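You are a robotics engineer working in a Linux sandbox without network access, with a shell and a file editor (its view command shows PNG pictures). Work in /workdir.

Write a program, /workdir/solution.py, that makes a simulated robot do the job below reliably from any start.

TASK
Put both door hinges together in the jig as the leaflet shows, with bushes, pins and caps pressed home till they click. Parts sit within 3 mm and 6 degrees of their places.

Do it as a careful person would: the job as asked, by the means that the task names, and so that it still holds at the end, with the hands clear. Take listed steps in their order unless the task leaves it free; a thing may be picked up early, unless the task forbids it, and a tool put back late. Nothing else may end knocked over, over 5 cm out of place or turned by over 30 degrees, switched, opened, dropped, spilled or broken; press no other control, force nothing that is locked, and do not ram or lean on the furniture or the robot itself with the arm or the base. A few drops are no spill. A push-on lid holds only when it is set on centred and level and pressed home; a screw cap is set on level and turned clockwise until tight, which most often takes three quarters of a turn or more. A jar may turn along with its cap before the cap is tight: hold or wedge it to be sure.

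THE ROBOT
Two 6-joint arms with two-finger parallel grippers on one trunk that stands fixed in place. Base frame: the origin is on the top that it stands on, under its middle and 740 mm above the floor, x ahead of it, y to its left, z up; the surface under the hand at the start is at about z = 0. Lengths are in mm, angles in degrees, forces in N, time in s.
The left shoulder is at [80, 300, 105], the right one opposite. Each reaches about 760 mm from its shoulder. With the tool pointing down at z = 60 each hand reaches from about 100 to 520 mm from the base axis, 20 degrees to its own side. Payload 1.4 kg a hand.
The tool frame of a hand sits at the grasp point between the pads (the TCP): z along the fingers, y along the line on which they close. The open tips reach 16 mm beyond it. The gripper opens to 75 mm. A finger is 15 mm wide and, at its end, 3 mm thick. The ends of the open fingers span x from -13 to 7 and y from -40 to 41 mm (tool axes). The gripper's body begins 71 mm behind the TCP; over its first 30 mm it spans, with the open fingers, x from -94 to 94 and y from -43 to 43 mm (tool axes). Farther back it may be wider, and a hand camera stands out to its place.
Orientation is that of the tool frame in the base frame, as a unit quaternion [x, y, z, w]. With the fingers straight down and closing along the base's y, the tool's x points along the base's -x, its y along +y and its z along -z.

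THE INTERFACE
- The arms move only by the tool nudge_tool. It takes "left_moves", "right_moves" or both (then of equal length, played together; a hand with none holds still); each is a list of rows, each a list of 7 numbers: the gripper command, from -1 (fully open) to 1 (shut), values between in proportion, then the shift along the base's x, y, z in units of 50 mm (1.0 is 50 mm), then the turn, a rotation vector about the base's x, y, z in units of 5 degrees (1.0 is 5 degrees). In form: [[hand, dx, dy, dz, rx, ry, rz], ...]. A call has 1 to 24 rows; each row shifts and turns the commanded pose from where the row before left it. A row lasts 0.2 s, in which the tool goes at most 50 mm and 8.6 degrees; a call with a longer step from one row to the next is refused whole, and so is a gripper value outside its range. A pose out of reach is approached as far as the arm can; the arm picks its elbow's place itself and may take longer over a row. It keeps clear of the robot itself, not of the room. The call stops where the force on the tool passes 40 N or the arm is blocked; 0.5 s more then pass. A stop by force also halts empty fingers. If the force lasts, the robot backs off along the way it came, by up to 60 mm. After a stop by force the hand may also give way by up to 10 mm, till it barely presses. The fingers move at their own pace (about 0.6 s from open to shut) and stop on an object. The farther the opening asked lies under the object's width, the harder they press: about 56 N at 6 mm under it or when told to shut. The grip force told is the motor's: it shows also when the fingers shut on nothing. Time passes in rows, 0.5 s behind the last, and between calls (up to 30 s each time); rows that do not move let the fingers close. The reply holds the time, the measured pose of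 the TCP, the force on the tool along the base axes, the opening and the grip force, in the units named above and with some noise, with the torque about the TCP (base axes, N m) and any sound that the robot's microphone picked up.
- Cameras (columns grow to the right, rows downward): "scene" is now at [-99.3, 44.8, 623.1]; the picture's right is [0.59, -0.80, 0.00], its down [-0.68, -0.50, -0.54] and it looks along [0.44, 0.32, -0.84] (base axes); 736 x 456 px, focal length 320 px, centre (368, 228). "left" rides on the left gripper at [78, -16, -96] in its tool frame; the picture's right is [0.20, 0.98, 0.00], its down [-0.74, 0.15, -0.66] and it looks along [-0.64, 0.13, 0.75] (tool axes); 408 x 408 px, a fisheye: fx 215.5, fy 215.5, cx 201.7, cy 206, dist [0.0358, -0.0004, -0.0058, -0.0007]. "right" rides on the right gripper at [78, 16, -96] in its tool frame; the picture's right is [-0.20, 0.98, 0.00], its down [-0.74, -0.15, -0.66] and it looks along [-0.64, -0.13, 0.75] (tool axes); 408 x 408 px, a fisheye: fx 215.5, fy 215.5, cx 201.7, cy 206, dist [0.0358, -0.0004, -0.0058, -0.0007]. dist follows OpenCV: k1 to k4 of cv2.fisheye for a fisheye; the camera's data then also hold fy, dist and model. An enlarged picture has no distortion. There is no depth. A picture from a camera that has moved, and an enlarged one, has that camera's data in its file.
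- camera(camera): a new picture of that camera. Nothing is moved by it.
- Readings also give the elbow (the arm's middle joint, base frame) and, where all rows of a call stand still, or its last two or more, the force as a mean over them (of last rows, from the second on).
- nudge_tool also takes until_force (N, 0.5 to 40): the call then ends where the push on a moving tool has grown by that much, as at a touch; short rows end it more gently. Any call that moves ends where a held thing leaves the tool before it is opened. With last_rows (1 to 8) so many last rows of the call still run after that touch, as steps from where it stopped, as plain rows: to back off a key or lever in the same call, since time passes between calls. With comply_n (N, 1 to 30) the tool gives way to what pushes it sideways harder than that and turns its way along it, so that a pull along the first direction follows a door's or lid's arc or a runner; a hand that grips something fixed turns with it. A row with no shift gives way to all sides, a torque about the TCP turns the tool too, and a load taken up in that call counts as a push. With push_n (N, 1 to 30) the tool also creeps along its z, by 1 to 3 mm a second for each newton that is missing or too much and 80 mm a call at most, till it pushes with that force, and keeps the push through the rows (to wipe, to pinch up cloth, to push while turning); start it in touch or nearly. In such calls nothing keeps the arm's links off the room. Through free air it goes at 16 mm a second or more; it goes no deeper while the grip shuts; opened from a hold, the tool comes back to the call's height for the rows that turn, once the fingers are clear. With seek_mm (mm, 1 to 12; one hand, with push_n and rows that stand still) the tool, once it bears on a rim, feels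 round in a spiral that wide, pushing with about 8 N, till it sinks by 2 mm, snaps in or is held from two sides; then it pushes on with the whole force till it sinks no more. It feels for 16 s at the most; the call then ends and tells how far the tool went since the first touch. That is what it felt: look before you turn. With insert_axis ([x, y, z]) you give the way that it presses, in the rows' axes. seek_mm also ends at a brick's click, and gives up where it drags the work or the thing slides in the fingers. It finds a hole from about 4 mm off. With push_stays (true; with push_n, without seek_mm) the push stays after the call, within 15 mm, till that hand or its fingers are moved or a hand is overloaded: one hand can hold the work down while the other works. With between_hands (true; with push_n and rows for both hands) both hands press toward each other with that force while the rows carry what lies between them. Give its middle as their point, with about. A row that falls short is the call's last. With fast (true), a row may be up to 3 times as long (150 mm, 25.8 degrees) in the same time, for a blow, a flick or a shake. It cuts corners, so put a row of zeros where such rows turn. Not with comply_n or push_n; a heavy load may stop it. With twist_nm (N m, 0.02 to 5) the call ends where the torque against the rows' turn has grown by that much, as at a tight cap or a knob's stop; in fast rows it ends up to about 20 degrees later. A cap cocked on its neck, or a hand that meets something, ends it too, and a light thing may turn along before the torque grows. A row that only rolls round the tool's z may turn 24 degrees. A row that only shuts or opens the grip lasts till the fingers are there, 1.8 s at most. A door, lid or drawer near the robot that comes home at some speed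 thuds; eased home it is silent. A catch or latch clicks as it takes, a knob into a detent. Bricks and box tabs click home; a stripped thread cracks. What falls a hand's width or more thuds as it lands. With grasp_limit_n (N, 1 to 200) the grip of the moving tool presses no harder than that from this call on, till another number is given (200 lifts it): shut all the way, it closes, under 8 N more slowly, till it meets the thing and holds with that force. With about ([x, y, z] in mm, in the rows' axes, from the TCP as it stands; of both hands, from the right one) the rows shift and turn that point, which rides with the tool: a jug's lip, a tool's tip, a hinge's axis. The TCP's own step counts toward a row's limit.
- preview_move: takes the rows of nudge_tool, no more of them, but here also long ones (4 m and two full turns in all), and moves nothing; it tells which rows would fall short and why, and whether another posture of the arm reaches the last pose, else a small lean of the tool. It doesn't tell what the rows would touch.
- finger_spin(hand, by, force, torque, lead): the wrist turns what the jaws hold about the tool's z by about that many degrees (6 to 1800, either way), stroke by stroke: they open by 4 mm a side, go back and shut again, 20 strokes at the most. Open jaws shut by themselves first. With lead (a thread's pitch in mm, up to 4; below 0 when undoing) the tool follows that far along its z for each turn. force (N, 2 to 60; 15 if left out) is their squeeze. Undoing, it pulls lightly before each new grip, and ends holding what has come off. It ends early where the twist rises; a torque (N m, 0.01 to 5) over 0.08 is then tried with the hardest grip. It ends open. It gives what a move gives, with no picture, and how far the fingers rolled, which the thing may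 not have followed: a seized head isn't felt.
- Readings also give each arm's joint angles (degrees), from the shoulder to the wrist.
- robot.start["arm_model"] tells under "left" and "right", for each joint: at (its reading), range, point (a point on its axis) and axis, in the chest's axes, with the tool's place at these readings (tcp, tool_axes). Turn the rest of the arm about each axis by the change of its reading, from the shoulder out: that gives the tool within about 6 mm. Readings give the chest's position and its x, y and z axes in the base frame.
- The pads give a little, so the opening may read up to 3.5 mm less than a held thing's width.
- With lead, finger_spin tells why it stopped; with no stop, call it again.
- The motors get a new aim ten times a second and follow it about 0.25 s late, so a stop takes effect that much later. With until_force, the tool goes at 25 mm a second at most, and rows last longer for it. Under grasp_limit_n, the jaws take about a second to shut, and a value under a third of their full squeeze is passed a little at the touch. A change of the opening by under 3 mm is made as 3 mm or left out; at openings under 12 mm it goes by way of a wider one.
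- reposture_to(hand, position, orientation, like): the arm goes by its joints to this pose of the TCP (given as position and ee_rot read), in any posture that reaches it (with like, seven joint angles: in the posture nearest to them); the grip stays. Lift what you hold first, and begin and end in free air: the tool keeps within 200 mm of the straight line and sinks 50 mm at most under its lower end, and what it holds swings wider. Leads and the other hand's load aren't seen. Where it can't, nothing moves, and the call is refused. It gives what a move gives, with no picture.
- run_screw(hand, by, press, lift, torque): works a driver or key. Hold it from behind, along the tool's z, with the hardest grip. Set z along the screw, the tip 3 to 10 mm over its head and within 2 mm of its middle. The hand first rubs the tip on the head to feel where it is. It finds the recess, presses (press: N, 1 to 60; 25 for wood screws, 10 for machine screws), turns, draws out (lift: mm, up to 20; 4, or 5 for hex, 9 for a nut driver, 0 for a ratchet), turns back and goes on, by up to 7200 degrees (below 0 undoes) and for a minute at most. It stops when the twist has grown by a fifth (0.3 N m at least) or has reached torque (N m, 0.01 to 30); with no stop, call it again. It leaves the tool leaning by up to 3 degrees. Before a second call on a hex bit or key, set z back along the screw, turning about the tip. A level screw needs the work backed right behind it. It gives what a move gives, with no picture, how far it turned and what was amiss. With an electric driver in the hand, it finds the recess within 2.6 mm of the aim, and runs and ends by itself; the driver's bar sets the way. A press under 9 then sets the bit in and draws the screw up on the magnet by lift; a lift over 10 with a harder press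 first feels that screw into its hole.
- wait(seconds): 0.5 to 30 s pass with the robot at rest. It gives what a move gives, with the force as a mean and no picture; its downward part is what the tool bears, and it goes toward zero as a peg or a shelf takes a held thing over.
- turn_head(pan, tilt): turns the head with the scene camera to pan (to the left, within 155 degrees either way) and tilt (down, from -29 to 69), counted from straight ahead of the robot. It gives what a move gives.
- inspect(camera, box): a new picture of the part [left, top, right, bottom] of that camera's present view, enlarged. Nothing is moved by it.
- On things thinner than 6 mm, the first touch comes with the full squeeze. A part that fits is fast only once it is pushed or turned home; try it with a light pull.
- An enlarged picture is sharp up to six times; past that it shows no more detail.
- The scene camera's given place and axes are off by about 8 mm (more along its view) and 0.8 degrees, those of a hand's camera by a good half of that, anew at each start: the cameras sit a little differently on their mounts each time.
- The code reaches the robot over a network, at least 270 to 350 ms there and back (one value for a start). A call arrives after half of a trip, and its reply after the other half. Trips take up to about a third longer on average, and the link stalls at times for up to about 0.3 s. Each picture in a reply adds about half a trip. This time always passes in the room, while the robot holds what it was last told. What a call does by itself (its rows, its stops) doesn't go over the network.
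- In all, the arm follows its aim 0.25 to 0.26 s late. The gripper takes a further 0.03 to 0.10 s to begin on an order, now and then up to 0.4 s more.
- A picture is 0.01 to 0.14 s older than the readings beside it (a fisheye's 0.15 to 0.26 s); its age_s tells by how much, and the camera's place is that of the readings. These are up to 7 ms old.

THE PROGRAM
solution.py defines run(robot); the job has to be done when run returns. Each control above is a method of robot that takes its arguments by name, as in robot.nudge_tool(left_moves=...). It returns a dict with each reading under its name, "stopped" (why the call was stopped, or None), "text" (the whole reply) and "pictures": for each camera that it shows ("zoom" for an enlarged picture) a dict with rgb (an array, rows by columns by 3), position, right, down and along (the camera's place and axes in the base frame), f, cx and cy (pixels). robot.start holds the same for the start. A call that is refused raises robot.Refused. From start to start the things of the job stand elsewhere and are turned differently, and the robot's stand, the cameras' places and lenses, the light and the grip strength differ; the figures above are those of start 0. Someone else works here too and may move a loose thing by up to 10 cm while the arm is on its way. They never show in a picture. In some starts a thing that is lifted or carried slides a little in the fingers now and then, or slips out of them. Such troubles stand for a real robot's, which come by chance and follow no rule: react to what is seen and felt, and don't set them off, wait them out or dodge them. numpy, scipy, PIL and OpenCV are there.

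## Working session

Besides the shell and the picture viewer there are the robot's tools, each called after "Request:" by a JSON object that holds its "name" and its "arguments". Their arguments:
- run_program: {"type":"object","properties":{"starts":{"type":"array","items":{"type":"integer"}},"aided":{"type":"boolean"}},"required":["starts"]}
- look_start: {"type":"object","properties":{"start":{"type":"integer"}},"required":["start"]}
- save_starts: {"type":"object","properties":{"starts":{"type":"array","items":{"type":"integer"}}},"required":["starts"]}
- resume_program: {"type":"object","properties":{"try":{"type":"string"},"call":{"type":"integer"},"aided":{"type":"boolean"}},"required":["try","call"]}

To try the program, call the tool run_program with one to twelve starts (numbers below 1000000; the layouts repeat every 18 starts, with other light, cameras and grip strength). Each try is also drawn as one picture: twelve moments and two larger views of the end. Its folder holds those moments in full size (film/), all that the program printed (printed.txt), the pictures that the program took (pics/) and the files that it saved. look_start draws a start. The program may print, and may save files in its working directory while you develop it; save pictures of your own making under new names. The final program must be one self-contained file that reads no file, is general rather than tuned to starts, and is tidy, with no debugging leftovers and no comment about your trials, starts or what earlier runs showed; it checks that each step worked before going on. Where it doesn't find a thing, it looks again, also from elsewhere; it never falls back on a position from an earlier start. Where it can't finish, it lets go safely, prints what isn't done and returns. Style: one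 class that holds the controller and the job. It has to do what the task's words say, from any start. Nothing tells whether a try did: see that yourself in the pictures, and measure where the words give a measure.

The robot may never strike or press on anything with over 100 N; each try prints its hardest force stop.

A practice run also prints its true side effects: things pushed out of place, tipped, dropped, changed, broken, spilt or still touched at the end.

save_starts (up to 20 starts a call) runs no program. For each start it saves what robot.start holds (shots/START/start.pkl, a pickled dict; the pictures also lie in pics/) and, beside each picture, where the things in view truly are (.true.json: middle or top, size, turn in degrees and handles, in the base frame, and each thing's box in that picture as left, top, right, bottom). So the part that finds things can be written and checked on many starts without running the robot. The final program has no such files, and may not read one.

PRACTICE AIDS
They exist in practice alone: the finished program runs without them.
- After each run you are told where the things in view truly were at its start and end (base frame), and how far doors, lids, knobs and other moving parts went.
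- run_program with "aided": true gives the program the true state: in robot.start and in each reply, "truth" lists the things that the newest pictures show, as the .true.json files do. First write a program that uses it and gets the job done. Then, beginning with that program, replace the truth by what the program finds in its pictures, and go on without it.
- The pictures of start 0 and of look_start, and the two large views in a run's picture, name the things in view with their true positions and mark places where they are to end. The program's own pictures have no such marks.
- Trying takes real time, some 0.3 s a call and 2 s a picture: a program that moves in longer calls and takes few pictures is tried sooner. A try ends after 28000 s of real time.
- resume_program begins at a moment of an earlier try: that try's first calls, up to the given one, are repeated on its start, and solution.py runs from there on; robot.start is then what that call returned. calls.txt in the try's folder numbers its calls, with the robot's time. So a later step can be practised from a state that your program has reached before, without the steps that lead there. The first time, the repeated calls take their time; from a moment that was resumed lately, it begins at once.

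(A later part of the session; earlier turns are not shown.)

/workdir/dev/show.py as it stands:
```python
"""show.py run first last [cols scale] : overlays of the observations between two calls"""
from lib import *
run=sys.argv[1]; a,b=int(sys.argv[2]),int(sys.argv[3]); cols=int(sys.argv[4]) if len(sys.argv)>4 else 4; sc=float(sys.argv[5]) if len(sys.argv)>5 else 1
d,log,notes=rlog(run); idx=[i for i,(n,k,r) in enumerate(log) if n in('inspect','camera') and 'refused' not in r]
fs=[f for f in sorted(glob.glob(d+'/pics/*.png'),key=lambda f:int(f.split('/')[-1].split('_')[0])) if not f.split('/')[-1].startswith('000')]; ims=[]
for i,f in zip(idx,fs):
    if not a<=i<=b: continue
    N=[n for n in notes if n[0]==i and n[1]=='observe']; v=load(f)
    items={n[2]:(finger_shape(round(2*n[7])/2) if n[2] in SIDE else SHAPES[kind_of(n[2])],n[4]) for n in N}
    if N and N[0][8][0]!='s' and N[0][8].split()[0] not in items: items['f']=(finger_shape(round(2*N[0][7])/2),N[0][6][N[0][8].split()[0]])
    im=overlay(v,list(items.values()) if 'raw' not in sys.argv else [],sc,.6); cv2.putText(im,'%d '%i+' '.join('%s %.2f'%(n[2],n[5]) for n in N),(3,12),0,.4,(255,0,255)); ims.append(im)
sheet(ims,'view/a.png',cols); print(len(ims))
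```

```bash
cd /workdir && sed -n 150,249p src/30_vision.py; cat dev/x7.py; cat dev/replay.py
```

```text
            vote = strength * np.exp(-0.5 * (miss / spread) ** 2)
            error = (vote * miss).sum(1) / (vote.sum(1) + 1e-9)
            w = trust * vote.max(1) / max(0.35, 0.3 * spread) ** 2
            g = np.c_[line.normal, -(line.normal * C[:, :2]).sum(1) / C[:, 2]] * (view.f / C[:, 2:]) @ pose[:3, :3]
            J = np.c_[g, np.radians(np.cross(line.P, g))]
            information = (J.T * w) @ J
            pull = inverse @ twist(inv(prior) @ pose)
            pose = pose @ screw(np.linalg.solve(information + inverse, J.T @ (w * error) - pull))
        hit = (np.minimum(strength / 0.3, 1) * np.exp(-0.5 * (miss / 0.8) ** 2)).max(1)
        found = (hit @ line.weight) / line.weight.sum()
        support = (hit * strength.max(1) ** 0.5) @ line.weight
    holes = (hit[line.hole].sum() + 2) / (line.hole.sum() + 6)
    return SimpleNamespace(pose=pose, found=found, holes=holes, support=support, information=information, count=len(line.P))


def edge_maps(view, look):
    """Half-size maps of edge strength for eight directions."""
    if look not in view.maps:
        image = 120 * likeness(view.rgb, look)[..., None] if look in COLOURED else view.tone
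        image = cv2.resize(image, None, fx=0.5, fy=0.5, interpolation=cv2.INTER_AREA)
        gx, gy = (np.atleast_3d(cv2.Sobel(image, -1, *d)) / 8 for d in ((1, 0), (0, 1)))
        size = [norm(gx * np.cos(a) + gy * np.sin(a)) for a in np.arange(8) * np.pi / 8]
        maps = [(size[k] - size[k - 4]) / (size[k] + 5) for k in range(8)]
        view.maps[look] = [cv2.GaussianBlur(np.maximum(m, 0.4 * m).astype(np.float32), (0, 0), 1.3) for m in maps]
    return view.maps[look]


def slide(view, model, pose, reach, others=()):
    """Shift the model across the picture, by up to reach mm, to where its outline fits best."""
    line = outline(view, model, pose, others)
    if len(line.P) < 8:
        return 0.0, pose
    depth = apply(pose, line.P)[:, 2].mean()
    n = int(np.clip(reach * view.f / depth / 2, 2, 110))
    use = np.flatnonzero(line.alone | ((line.weight > 0.4) & ~np.isin(line.look, COLOURED)))
    use = use[::len(use) // 200 + 1]
    looks = np.where(line.alone, line.look, "any")[use]
    maps = {look: [np.pad(m, n + 2) for m in edge_maps(view, look)] for look in set(looks)}
    turn = np.round(np.arctan2(line.normal[:, 1], line.normal[:, 0]) * 8 / np.pi).astype(int) % 8
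    total = np.zeros((2 * n + 1, 2 * n + 1), np.float32)
    for (u, v), k, look in zip(np.round(line.uv[use] / 2 - 0.25).astype(int) + 2, turn[use], looks):
        total += maps[look][k][v:v + 2 * n + 1, u:u + 2 * n + 1]
    grid = np.arange(-n, n + 1) / n
    total *= 1 - 0.15 * (grid[:, None] ** 2 + grid ** 2)
    v, u = np.unravel_index(total.argmax(), total.shape)
    return total[v, u] / (len(use) + 20), shifted(pose, np.array([u - n, v - n, 0]) * 2 * depth / view.f)


def locate(view, model, prior, spread, others, efforts):
    """Find the model near the prior: slide it from a number of guesses, then refine the best of them.

    While the fit is poor, the search is repeated with the next effort."""
    ray = inv(prior)[:3, 3] - model.middle
    across = np.eye(3) - np.outer(unit(ray), unit(ray))
    reach = 2.5 * np.sqrt(0.8 + np.diag(across @ spread[:3, :3] @ across).max())
    pixels, turn = reach * view.f / norm(ray), min(np.sqrt(np.diag(spread)[3:].max()), 20)
    rng, inverse = np.random.default_rng(0), np.linalg.inv(spread)

    def merit(fit):
        d = twist(inv(prior) @ fit.pose)
        return fit.support * np.exp(-0.006 * d @ inverse @ d)

    fits = [refine(view, model, prior, prior, spread, others)]
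    for effort in efforts:
        guesses, wider = [], effort ** 0.3
        for k in range(effort * int(np.clip(pixels / 5, 1, 10) + turn)):
            pose = prior @ screw((k > 0) * wider * rng.multivariate_normal(np.zeros(6), spread))
            was, now = apply(prior, model.middle), apply(pose, model.middle)
            guesses.append(slide(view, model, shifted(pose, was * now[2] / was[2] - now), wider * reach, others))
        guesses.sort(key=lambda guess: -guess[0])
        count = effort + 2 * (pixels > 20) + int(turn / 2)
        fits += [refine(view, model, pose, prior, spread, others) for _, pose in guesses[:count]]
        best = refine(view, model, max(fits, key=merit).pose, prior, spread, others, reaches=(3, 2))
        if best.found > 0.68:
            break
    return best


def search(view, camera, model, poses, reach, others=(), lean=1.0):
    """The best fit of the model among poses in the base frame, each of which may be off by the reach and tilted by lean."""
    eye, distance = camera[:3, 3], norm(apply(poses[0], model.middle) - camera[:3, 3])
    small = shrunk(view, min(1.0, 130 * distance / model.size / view.f))
    guesses = []
    for pose in poses:
        score, moved = slide(small, model, inv(camera) @ pose, reach, others)
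        was, ray = apply(pose, model.middle), apply(camera @ moved, model.middle) - eye
        guesses.append((score, shifted(pose, eye + ray * (was[2] - eye[2]) / ray[2] - was)))
    guesses.sort(key=lambda guess: -guess[0])
    fits = []
    for _, pose in guesses[:5 + min(len(poses) // 30, 25)]:
        A = carry(inv(pose) @ frame(apply(pose, model.middle)))
        spread = A @ np.diag(np.array([reach, reach, 0.015 * distance + (lean - 1) / 2, lean, lean, 10]) ** 2) @ A.T
        prior = inv(camera) @ pose
        fit = refine(small, model, prior, prior, spread, others, (6, 4, 2))
        fits.append(refine(view, model, fit.pose, prior, spread, others, (5, 3, 2)))
    return max(fits, key=worth)


def worth(fit):
    return fit.support * fit.found * (1 + fit.holes)
WATCHDOG=1400; PATIENCE=7
def main(robot):
    d=Dropper(robot); d.rng=np.random.default_rng(int(abs(robot.start['left_position'][0]*1000+robot.start['right_position'][1]*77)))
    d.todrop=[n for n in PARTS if kind_of(n) in('body','fork') or d.rng.random()<.3]
    try: d.work()
    except (RuntimeError,Abort) as e: print('!! GAVE UP',repr(e)); _tb.print_exc(file=__import__('sys').stdout)
    print('!! undone',{k:str(v) for k,v in d.undone.items() if 'before' not in str(v)})
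"""state(run, call): the controller as it was when that call had returned and the next was about to be made (or at the end), with today's code."""
from lib import *
import io,contextlib,os
for _f in ['']: exec(compile('\n'.join(open(f).read() for f in sorted(glob.glob('/workdir/src/4*.py'))),'job','exec'))
class Stop(BaseException): pass
class Fake:
    class Refused(Exception): pass
    def __init__(s,run,upto):
        s.d,s.rec,_=rlog(run); s.upto=upto; s.log=[0]
        s.fs=[f for f in sorted(glob.glob(s.d+'/pics/*.png'),key=lambda f:int(f.split('/')[-1].split('_')[0])) if not f.split('/')[-1].startswith('000')]
        s.fs=dict(zip([i for i,x in enumerate(s.rec) if x[0]=='inspect' and 'refused' not in x[2]],s.fs))
        s.start=dict(s.rec[0][2]); s.start['pictures']={c:{**p,'rgb':cv2.imread(s.d+'/pics/000_%s.png'%c)[:,:,::-1]} for c,p in s.start['pictures'].items()}
    def note(s,*a): pass
    def __getattr__(s,name):
        def call(**k):
            i=len(s.log)
            if i>s.upto or i>=len(s.rec): raise Stop()
            n,kk,r=s.rec[i]; assert n==name,(i,n,name); s.log.append(0)
            if 'refused' in r: raise s.Refused(r['refused'])
            if n=='inspect': r={**r,'pictures':{'zoom':{**r['pictures']['zoom'],'rgb':cv2.imread(s.fs[i])[:,:,::-1]}}}
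            return r
        return call
def state(run,upto):
    cache='/tmp/state_%s_%d.pkl'%(run,upto); r=Fake(run,upto)
    if not os.path.exists(cache):
        ns={'__name__':'old'}; exec(compile(open(r.d+'/solution.py').read(),'old','exec'),ns); d=ns['Dev'](r)
        with contextlib.redirect_stdout(io.StringIO()):
            try: d.work()
            except (Stop,ns['Abort'],RuntimeError): pass
            except AssertionError as e: print('DIVERGED',e,file=sys.stderr)
        pickle.dump({k:v for k,v in vars(d).items() if k!='robot'},open(cache,'wb'))
    c=HingeAssembly(r); fresh={h:vars(a) for h,a in c.arms.items()}; vars(c).update(pickle.load(open(cache,'rb')))
    for h,a in c.arms.items():
        for k,v in fresh[h].items(): vars(a).setdefault(k,v)
    r.upto=10**6; r.log=[0]*(upto+1)
    return c
def saved(run,call):
    """the state that the run noted last at or before that call"""
    import zlib
    r=Fake(run,10**6); k,_,blob=[n for n in rlog(run)[2] if n[1]=='state' and n[0]<=call][-1]
    c=HingeAssembly(r); fresh={h:vars(a) for h,a in c.arms.items()}; vars(c).update(pickle.loads(zlib.decompress(blob))); c.bench=np.float32(c.bench)/255
    for h,a in c.arms.items():
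        for key,v in fresh[h].items(): vars(a).setdefault(key,v)
    for h in SIDE:
        for kind,sg in ERRORS.items():
            if f'{h} {kind}' not in c.nodes: c.declare(f'{h} {kind}',None,np.zeros(6),sg)
    r.log=[0]*(k+1); return c
```

```bash
cd /workdir && cat src/40_core.py; cat dev/xcore.py dev/rec.py | cut -c1-170
```

```text
class HingeAssembly:
    """Keeps a running estimate of the robot and the parts, moves the arms, and works through the leaflet."""

    def __init__(self, robot):
        self.robot = robot
        self.troubles = (RuntimeError, ValueError, robot.Refused)
        self.state = robot.start
        self.nodes = {}  # all that is estimated, by name
        self.cov = np.zeros((0, 0))  # the covariance of all of it
        self.head = self.read_pose(robot.start["pictures"]["scene"])
        self.declare("scene camera", "head", np.eye(4), (5, 5, 8, 0.6, 0.6, 0.6))
        self.gains = {camera: white_balance(picture["rgb"]) for camera, picture in robot.start["pictures"].items()}
        self.arms = {}
        for hand in SIDE:
            tool = self.reading(hand)
            joints = backward(hand, tool)
            self.arms[hand] = SimpleNamespace(
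                aim=tool, opening=75.0, joints=joints,  # what it was last told, and its joints as read
                lag=np.zeros(6), bias=np.zeros(6), steady=FAR,  # its play, how it misses its aims, moves since one fell short
                load=None, width=0.0, aside=False, place=None,  # what it holds, and whether and where that is to be put down
                rest=joints, parked=True, known=False,  # where it waits, whether it is there, whether its errors were seen
                barred=[], pathless=0)  # postures that gave trouble, and how often in a row it found no path
            for kind, sigma in ERRORS.items():
                self.declare(f"{hand} {kind}", None, np.zeros(6), sigma)
            self.declare(hand + " camera", hand, MOUNT[hand], (3.5, 3.5, 6, 0.35, 0.35, 0.35))
        self.active = None  # the hand whose turn it is
        self.wall = None  # the plane behind the leaflet
        self.sighting = None  # where a lost part has just been seen from afar
        self.bench = np.zeros(GRID.shape[:2], np.float32)  # where bare bench was seen
        self.chance = np.random.default_rng(0)
        self.clicks = 0
        self.undone = {}

    # ---------------------------------------------------------- the estimate
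    def declare(self, name, parent, value, sigma):
        """Start the estimate of a pose in its parent's frame (or of six joint errors) afresh."""
        if name not in self.nodes:
            self.nodes[name] = SimpleNamespace(slot=slice(len(self.cov), len(self.cov) + 6), misses=[], tries=0, clicks=0)
            self.cov = np.pad(self.cov, (0, 6))
        node = self.nodes[name]
        node.parent, node.value, node.lost, node.absences = parent, value, False, 0
        self.cov[node.slot] = self.cov[:, node.slot] = 0
        self.loosen(name, sigma)

    def spread_of(self, name, sigma, about=None):
        """The covariance of a doubt along a pose's own axes, or along those of a frame given in its parent's."""
        A = np.eye(6) if about is None else carry(inv(self.nodes[name].value) @ about)
        return A @ (np.diag(np.square(sigma)) if np.ndim(sigma) == 1 else sigma) @ A.T

    def loosen(self, name, sigma, about=None):
        """Allow for the thing's having moved by about sigma."""
        slot = self.nodes[name].slot
        self.cov[slot, slot] += self.spread_of(name, sigma, about)

    def joint_errors(self, hand, joints):
        errors = [share * self.nodes[f"{hand} {kind}"].value for kind, share in error_shares(joints).items()]
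        return sum(errors) + wrist_sag(hand, joints)

    def true_joints(self, hand):
        arm = self.arms[hand]
        return arm.joints + self.joint_errors(hand, arm.joints) - arm.lag

    def trace(self, name):
        """The pose in the base frame, and how it depends on everything that is estimated."""
        J = np.zeros((6, len(self.cov)))
        if name in (None, "head"):
            return (self.head if name else np.eye(4)), J
        if name in SIDE:
            frames = chain(name, self.true_joints(name))
            axes = joint_axes(frames)
            for kind, share in error_shares(self.arms[name].joints).items():
                J[:, self.nodes[f"{name} {kind}"].slot] = share * axes
            return frames[-1], J
        node = self.nodes[name]
        T, J = self.trace(node.parent)
        T = T @ node.value
        J[:, node.slot] += carry(T)
        return T, J

    def pose(self, name, within=None):
        return inv(self.trace(within)[0]) @ self.trace(name)[0]

    def relation(self, name, within):
        """The pose within another thing, and how it depends on everything that is estimated."""
        (T, J), (W, K) = self.trace(name), self.trace(within)
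        return inv(W) @ T, carry(inv(T)) @ (J - K)

    def learn(self, J, spread, step, information):
        """Pass a correction of one relative pose on to everything that it depends on."""
        gain = self.cov @ J.T @ np.linalg.inv(spread)
        self.cov -= gain @ (spread - np.linalg.inv(np.linalg.inv(spread) + information)) @ gain.T
        self.cov = (self.cov + self.cov.T) / 2
        change = gain @ step
        for node in self.nodes.values():
            node.value = node.value + change[node.slot] if node.value.ndim == 1 else node.value @ screw(change[node.slot])

    def assume(self, name, within, pose, sigma, point=(0, 0, 0)):
        """Learn that the thing has this pose within another, to sigma along the other's axes at a point of the thing."""
        now, J = self.relation(name, within)
        spread = J @ self.cov @ J.T + 1e-4 * np.eye(6)
        A = carry(inv(frame(apply(now, point))) @ now)
        information = A.T @ np.diag(1 / np.square(sigma, dtype=float)) @ A
        step = np.linalg.solve(np.linalg.inv(spread) + information, information @ twist(inv(now) @ pose))
        self.learn(J, spread, step, information)

    def hand_over(self, name, parent):
        """From now on the thing moves with another parent."""
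        node = self.nodes[name]
        node.value, J = self.relation(name, parent)
        node.parent = parent
        A = np.eye(len(self.cov))
        A[node.slot] = J
        self.cov = A @ self.cov @ A.T

    def is_lost(self, name):
        return name in self.nodes and (self.nodes[name].lost or self.is_lost(self.nodes[name].parent))

    def riders(self, carrier):
        """All that moves with the carrier."""
        return [rider for name in self.things() if self.nodes[name].parent == carrier for rider in [name] + self.riders(name)]

    def things(self):
        return [name for name in self.nodes if kind_of(name) in SHAPES and not self.is_lost(name)]

    def model(self, name):
        if name in SIDE:
            return finger_shape(round(self.state[name + "_gripper_width"], 1))
        return SHAPES[kind_of(name)]

    def loaded(self, name):
        """The shape of a thing together with the parts that have been put into or onto it."""
        parts = [part for part in PARTS if part in self.nodes and self.nodes[part].parent == name == self.host(part)]
        return group(self.model(name), [(self.model(part), self.pose(part, name)[:3, 3]) for part in parts])

    def middle(self, name):
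        return apply(self.pose(name), self.model(name).middle)

    def bounds(self, name, margin=0.0):
        """The corners of a box round the thing, or round a hand's fingertips."""
        model = self.model(name)
        low, high = ((-25, model.low[1] + 12, -20), (10, model.high[1] - 12, 16)) if name in SIDE else (model.low, model.high)
        return apply(self.pose(name), corners(np.subtract(low, margin), np.add(high, margin)))

    def trail(self, *what):
        pass

class Abort(BaseException): pass
class Dev(HingeAssembly):
    errors=0
    def trail(s,what,*a):
        if what=='observe':
            view,name,prior,fit,surprise=a
            print('   #%d see %-9s found %.2f n %3d holes %.2f surprise %4.1f'%(len(s.robot.log)-1,name,fit.found,fit.count,fit.holes,surprise),twist(inv(prior)@fit.pose)
            s.robot.note('observe',name,prior,fit.pose,fit.found,{n:s.pose(n,view.camera) for n in s.things()+list(SIDE)},s.state[view.source+'_gripper_width'] if view.so
        else: print('#%d'%(len(s.robot.log)-1),what,*a)
        if what in('DONE','FAILED'): s.errors=0
        if what in('pick','seek','deliver') or what.startswith('!!'):
            import zlib,pickle
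            s.robot.note('state',zlib.compress(pickle.dumps({**{k:v for k,v in vars(s).items() if k not in('robot','undone')},'bench':np.uint8(s.bench*255),'state':{k:v f
        if what.startswith('!!'):
            s.errors+=1
            if s.errors>=globals().get('PATIENCE',5): raise RuntimeError('patience %s'%(a,))
class Dropper(Dev):
    """opens the fingers once for each chosen part somewhere on its way"""
    def send(s,hand,aims,check=False):
        arm=s.arms[hand]; name=arm.load
        if check and name in s.todrop and not arm.aside and len(aims)>5:
            s.todrop.remove(name); k=int(s.rng.uniform(.05,1)**1.5*(len(aims)-3))+1
            if k>1: super().send(hand,aims[:k-1],check)
            rows=[]; last=arm.aim
            for j,aim in enumerate(aims[k-1:k+2]):
                rows.append([float(v) for v in np.r_[1-(arm.width+14)/37.5,np.clip((aim-last)[:3,3]/50,-.55,.55),np.clip(rotvec(aim@inv(last))/5,-.95,.95)]])
                last=frame(last[:3,3]+50*np.array(rows[-1][1:4]),rot(5*np.array(rows[-1][4:]))@last[:3,:3])
            s.ask('nudge_tool',**{hand+'_moves':rows}); arm.aim=last; s.trail('DROPPED',name,s.middle(name))
            return super().send(hand,[arm.aim])
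        return super().send(hand,aims,check)


# ---------------------------------------------------------------- DEV ONLY
import pickle as _pickle, time as _time, traceback as _tb
np.set_printoptions(precision=2, suppress=True, linewidth=200)
class Rec:
    def __init__(s, robot):
        s._r = robot; s.start = robot.start; s.Refused = robot.Refused; s.log = [('start', {}, s._strip(robot.start))]; s.notes = []
    def _strip(s, r):
        d = {k: v for k, v in r.items() if k != 'pictures'}
        d['pictures'] = {c: {k: v for k, v in p.items() if k != 'rgb'} for c, p in r.get('pictures', {}).items()}
        return d
    def __getattr__(s, name):
        f = getattr(s._r, name)
        def call(**k):
            try:
                r = f(**k)
            except s.Refused as e:
                s.log.append((name, k, {'refused': str(e)})); raise
            s.log.append((name, k, s._strip(r))); return r
        return call
    def note(s, *a): s.notes.append((len(s.log) - 1,) + a)
    def save(s): _pickle.dump((s.log, s.notes), open('log.pkl', 'wb'))
def run(robot):
    import signal, threading, os, sys
    r = Rec(robot); limit = globals().get('WATCHDOG', 420)
    def bark(*a): raise KeyboardInterrupt('watchdog')
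    def kill(): print('WATCHDOG KILL'); sys.stdout.flush(); r.save(); os._exit(1)
    t = threading.Timer(limit + 40, kill); t.daemon = True; t.start()
    try: signal.signal(signal.SIGALRM, bark); signal.alarm(limit)
    except Exception as e: print('no alarm', e)
    t0 = _time.time(); real_out = sys.stdout; sys.stdout = open('log.txt', 'w', buffering=1)
    try: main(r)
    except BaseException: print('!!', _tb.format_exc()); print(_tb.format_exc()[-150:], file=real_out)
    finally:
        try: signal.alarm(0)
        except Exception: pass
        t.cancel(); r.save(); sys.stdout.close(); sys.stdout = real_out; print(''.join(l[:160] for l in open('log.txt') if l.startswith('!!'))[-900:], end=''); print('rea
```

```bash
cd /workdir/dev && python3 show.py 051_start109 48 114 8 0.45; grep -vE "see (jig|left|right)" ../runs/051_start109/log.txt | sed -n '/#48/,$p' | cut -c1-110 | head -50
```

```text
48
#48 !! body 0 the body 0 slipped out
   #53 see body 0    found 0.23 n 272 holes 0.30 surprise -1.0 [190.11  20.32  16.15]
#55 seek body 0
   #56 see body 0    found 0.43 n 205 holes 0.38 surprise -1.0 [ 77.83 -54.62  75.28]
   #57 see body 0    found 0.39 n 274 holes 0.08 surprise -1.0 [236.15 -63.5   71.72]
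   #58 see body 0    found 0.50 n 167 holes 0.12 surprise -1.0 [ 170.93 -184.1    46.09]
   #59 see body 0    found 0.85 n  86 holes 0.33 surprise -1.0 [172.88  36.77  -6.84]
   #60 see body 0    found 0.60 n 156 holes 0.30 surprise -1.0 [ 253.16 -287.72    4.88]
#62 seek body 0
   #63 see body 0    found 0.41 n 267 holes 0.12 surprise -1.0 [149.79  82.49  36.76]
   #64 see body 0    found 0.44 n 249 holes 0.30 surprise -1.0 [247.12  78.86   8.81]
   #65 see body 0    found 0.32 n 266 holes 0.43 surprise -1.0 [118.41 -72.5   85.22]
   #66 see body 0    found 0.44 n 136 holes 0.33 surprise -1.0 [-124.68 -508.66   35.75]
   #67 see body 0    found 0.31 n 232 holes 0.44 surprise -1.0 [ 199.03 -149.43   26.97]
#69 seek body 0
   #70 see body 0    found 0.45 n 222 holes 0.32 surprise -1.0 [74.09 11.45 68.75]
   #71 see body 0    found 0.69 n 285 holes 0.74 surprise -1.0 [165.28 139.66   2.43]
   #75 see body 0    found 0.63 n 220 holes 0.54 surprise -1.0 [167.12 137.84   2.73]
#75 pick body 0 left 10.132181409814224 6.1 [0. 0. 0.]
   #78 see body 0    found 0.48 n 240 holes 0.27 surprise  9.7 [ 3.3  -2.47 -2.07 -1.06  0.07  0.98]
   #80 see body 0    found 0.37 n 238 holes 0.23 surprise 19.4 [ 1.18 -1.41  0.24 -0.72  0.81 -0.  ]
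   #80 see body 0    found 0.44 n 268 holes 0.31 surprise  6.0 [-1.04 -3.91  3.26 -4.56  3.02 -1.21]
#80 !! body 0 the body 0 isn't where it was
#83 seek body 0
   #84 see body 0    found 0.51 n 236 holes 0.35 surprise -1.0 [166.08 138.95   5.84]
   #85 see body 0    found 0.64 n 141 holes 0.33 surprise -1.0 [265.29  72.72  30.01]
   #86 see body 0    found 0.36 n 113 holes 0.51 surprise -1.0 [122.21 -46.77  -5.63]
   #87 see body 0    found 0.25 n  66 holes 0.33 surprise -1.0 [-40.05 103.87  29.54]
   #88 see body 0    found 0.59 n  25 holes 0.33 surprise -1.0 [470.99 -19.38  51.61]
#90 seek body 0
   #91 see body 0    found 0.45 n 254 holes 0.20 surprise -1.0 [127.62  26.86 114.73]
   #92 see body 0    found 0.48 n 179 holes 0.33 surprise -1.0 [189.98 -51.55  44.6 ]
   #93 see body 0    found 0.42 n 177 holes 0.33 surprise -1.0 [126.33 -24.99  51.59]
   #94 see body 0    found 0.44 n 135 holes 0.33 surprise -1.0 [-124.53 -509.17   35.09]
   #95 see body 0    found 0.33 n 225 holes 0.28 surprise -1.0 [ 235.1  -111.53   28.83]
#97 seek body 0
   #98 see body 0    found 0.44 n 262 holes 0.28 surprise -1.0 [152.89  77.88  33.83]
   #99 see body 0    found 0.60 n 152 holes 0.33 surprise -1.0 [220.69 -71.91  10.64]
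   #100 see body 0    found 0.65 n  90 holes 0.33 surprise -1.0 [274.55  15.   -15.85]
   #101 see body 0    found 0.42 n 233 holes 0.48 surprise -1.0 [130.72 -71.84  45.38]
   #102 see body 0    found 0.70 n 128 holes 0.33 surprise -1.0 [ 249.25 -122.06   11.09]
#104 seek body 0
   #105 see body 0    found 0.52 n 180 holes 0.33 surprise -1.0 [108.71  40.33  80.12]
   #106 see body 0    found 0.35 n 190 holes 0.10 surprise -1.0 [215.38 -17.95  63.86]
   #107 see body 0    found 0.49 n 212 holes 0.55 surprise -1.0 [ 87.54 -26.07   9.2 ]
   #108 see body 0    found 0.46 n 200 holes 0.59 surprise -1.0 [ 413.74 -227.15   54.62]
   #109 see body 0    found 0.45 n 198 holes 0.29 surprise -1.0 [ 435.91 -117.37   23.08]
#112 seek body 0
   #113 see body 0    found 0.44 n 169 holes 0.50 surprise -1.0 [205.65  85.19  32.43]
!! Traceback (most recent call last):
```

View /workdir/view/a.png

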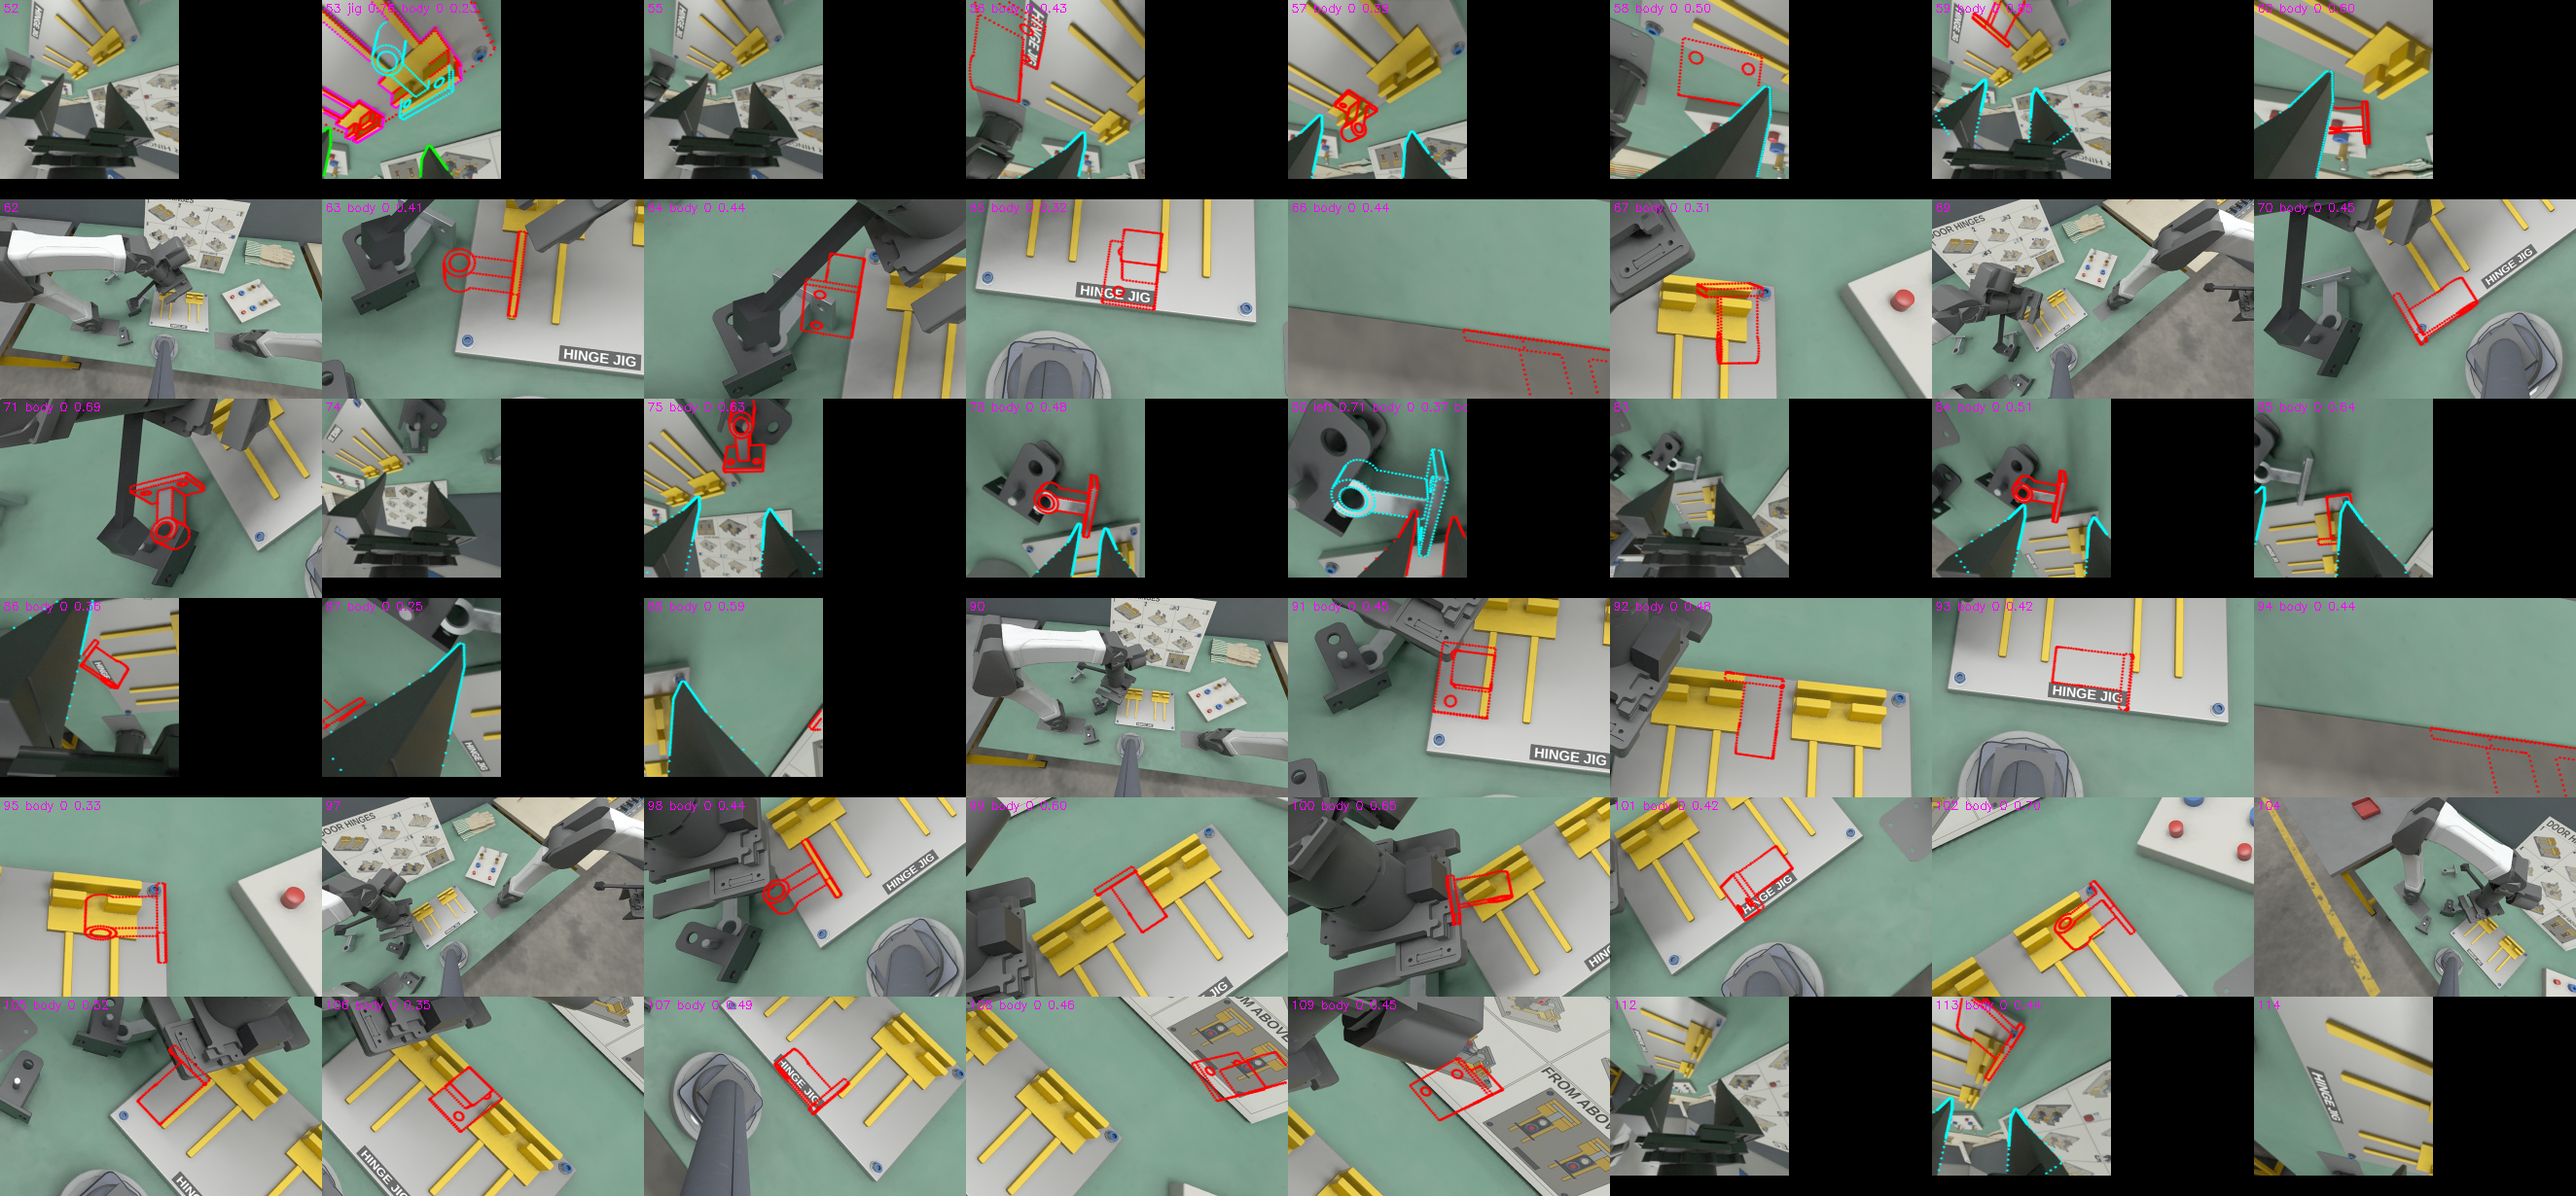

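```bash
cd /workdir && cat dev/t29.py | head -20; for r in runs/04[0-8]_* runs/050_*; do if [ -f $r/log.txt ] && ! grep -q DROPPED $r/log.txt; then grep -E "slipped out" $r/log.txt | sed "s|^|$(basename $r) |" | cut -c1-70; fi; done; ls -d runs/04[0-8]_* runs/050_* | while read r; do [ -f $r/log.txt ] && ! grep -q DROPPED $r/log.txt && echo $r; done | wc -l
```

```text
"""slips: grip, what the call did, forces"""
from lib import *
import re,os
for d in sorted(sum((glob.glob('/workdir/runs/%s_start*'%p) for p in sys.argv[1:]),[])):
    txt=open(d+'/log.txt').read(); log=pickle.load(open(d+'/log.pkl','rb'))[0]
    for m in re.finditer(r'#(\d+) !! (\w+ \d) the .* slipped out',txt):
        i=int(m[1]); pick=re.findall(r'#(\d+) pick \w+ \d (\w+) [\d.]+ ([\d.]+) (\[.*\])',txt[:m.start()])[-1]; g=re.findall(r'#(\d+) gripped',txt[:m.start()])[-1]
        n,k,r=log[i]; h=pick[1]; rows=np.array(k[h+'_moves']); prev=next(x[2] for x in log[i-1::-1] if h+'_position' in x[2])
        print(os.path.basename(d),m[2],'#%d'%i,'gripped #'+g,pick[2:],'rows',len(rows),'from',prev[h+'_position'],'to',r[h+'_position'],'w',prev[h+'_gripper_width'],r[h+'_gripper_width'],'gf',prev[h+'_grip_force'],r.get('heard'),r['stopped'])
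041_start85 #167 !! fork 0 the fork 0 slipped out
048_start100 #235 !! fork 1 the fork 1 slipped out
048_start100 #372 !! fork 1 the fork 1 slipped out
048_start89 #74 !! body 1 the body 1 slipped out
048_start92 #42 !! body 0 the body 0 slipped out
048_start94 #62 !! body 1 the body 1 slipped out
048_start94 #224 !! fork 1 the fork 1 slipped out
050_start102 #133 !! body 1 the body 1 slipped out
050_start102 #145 !! body 1 the body 1 slipped out
050_start111 #187 !! body 0 the body 0 slipped out
44
```

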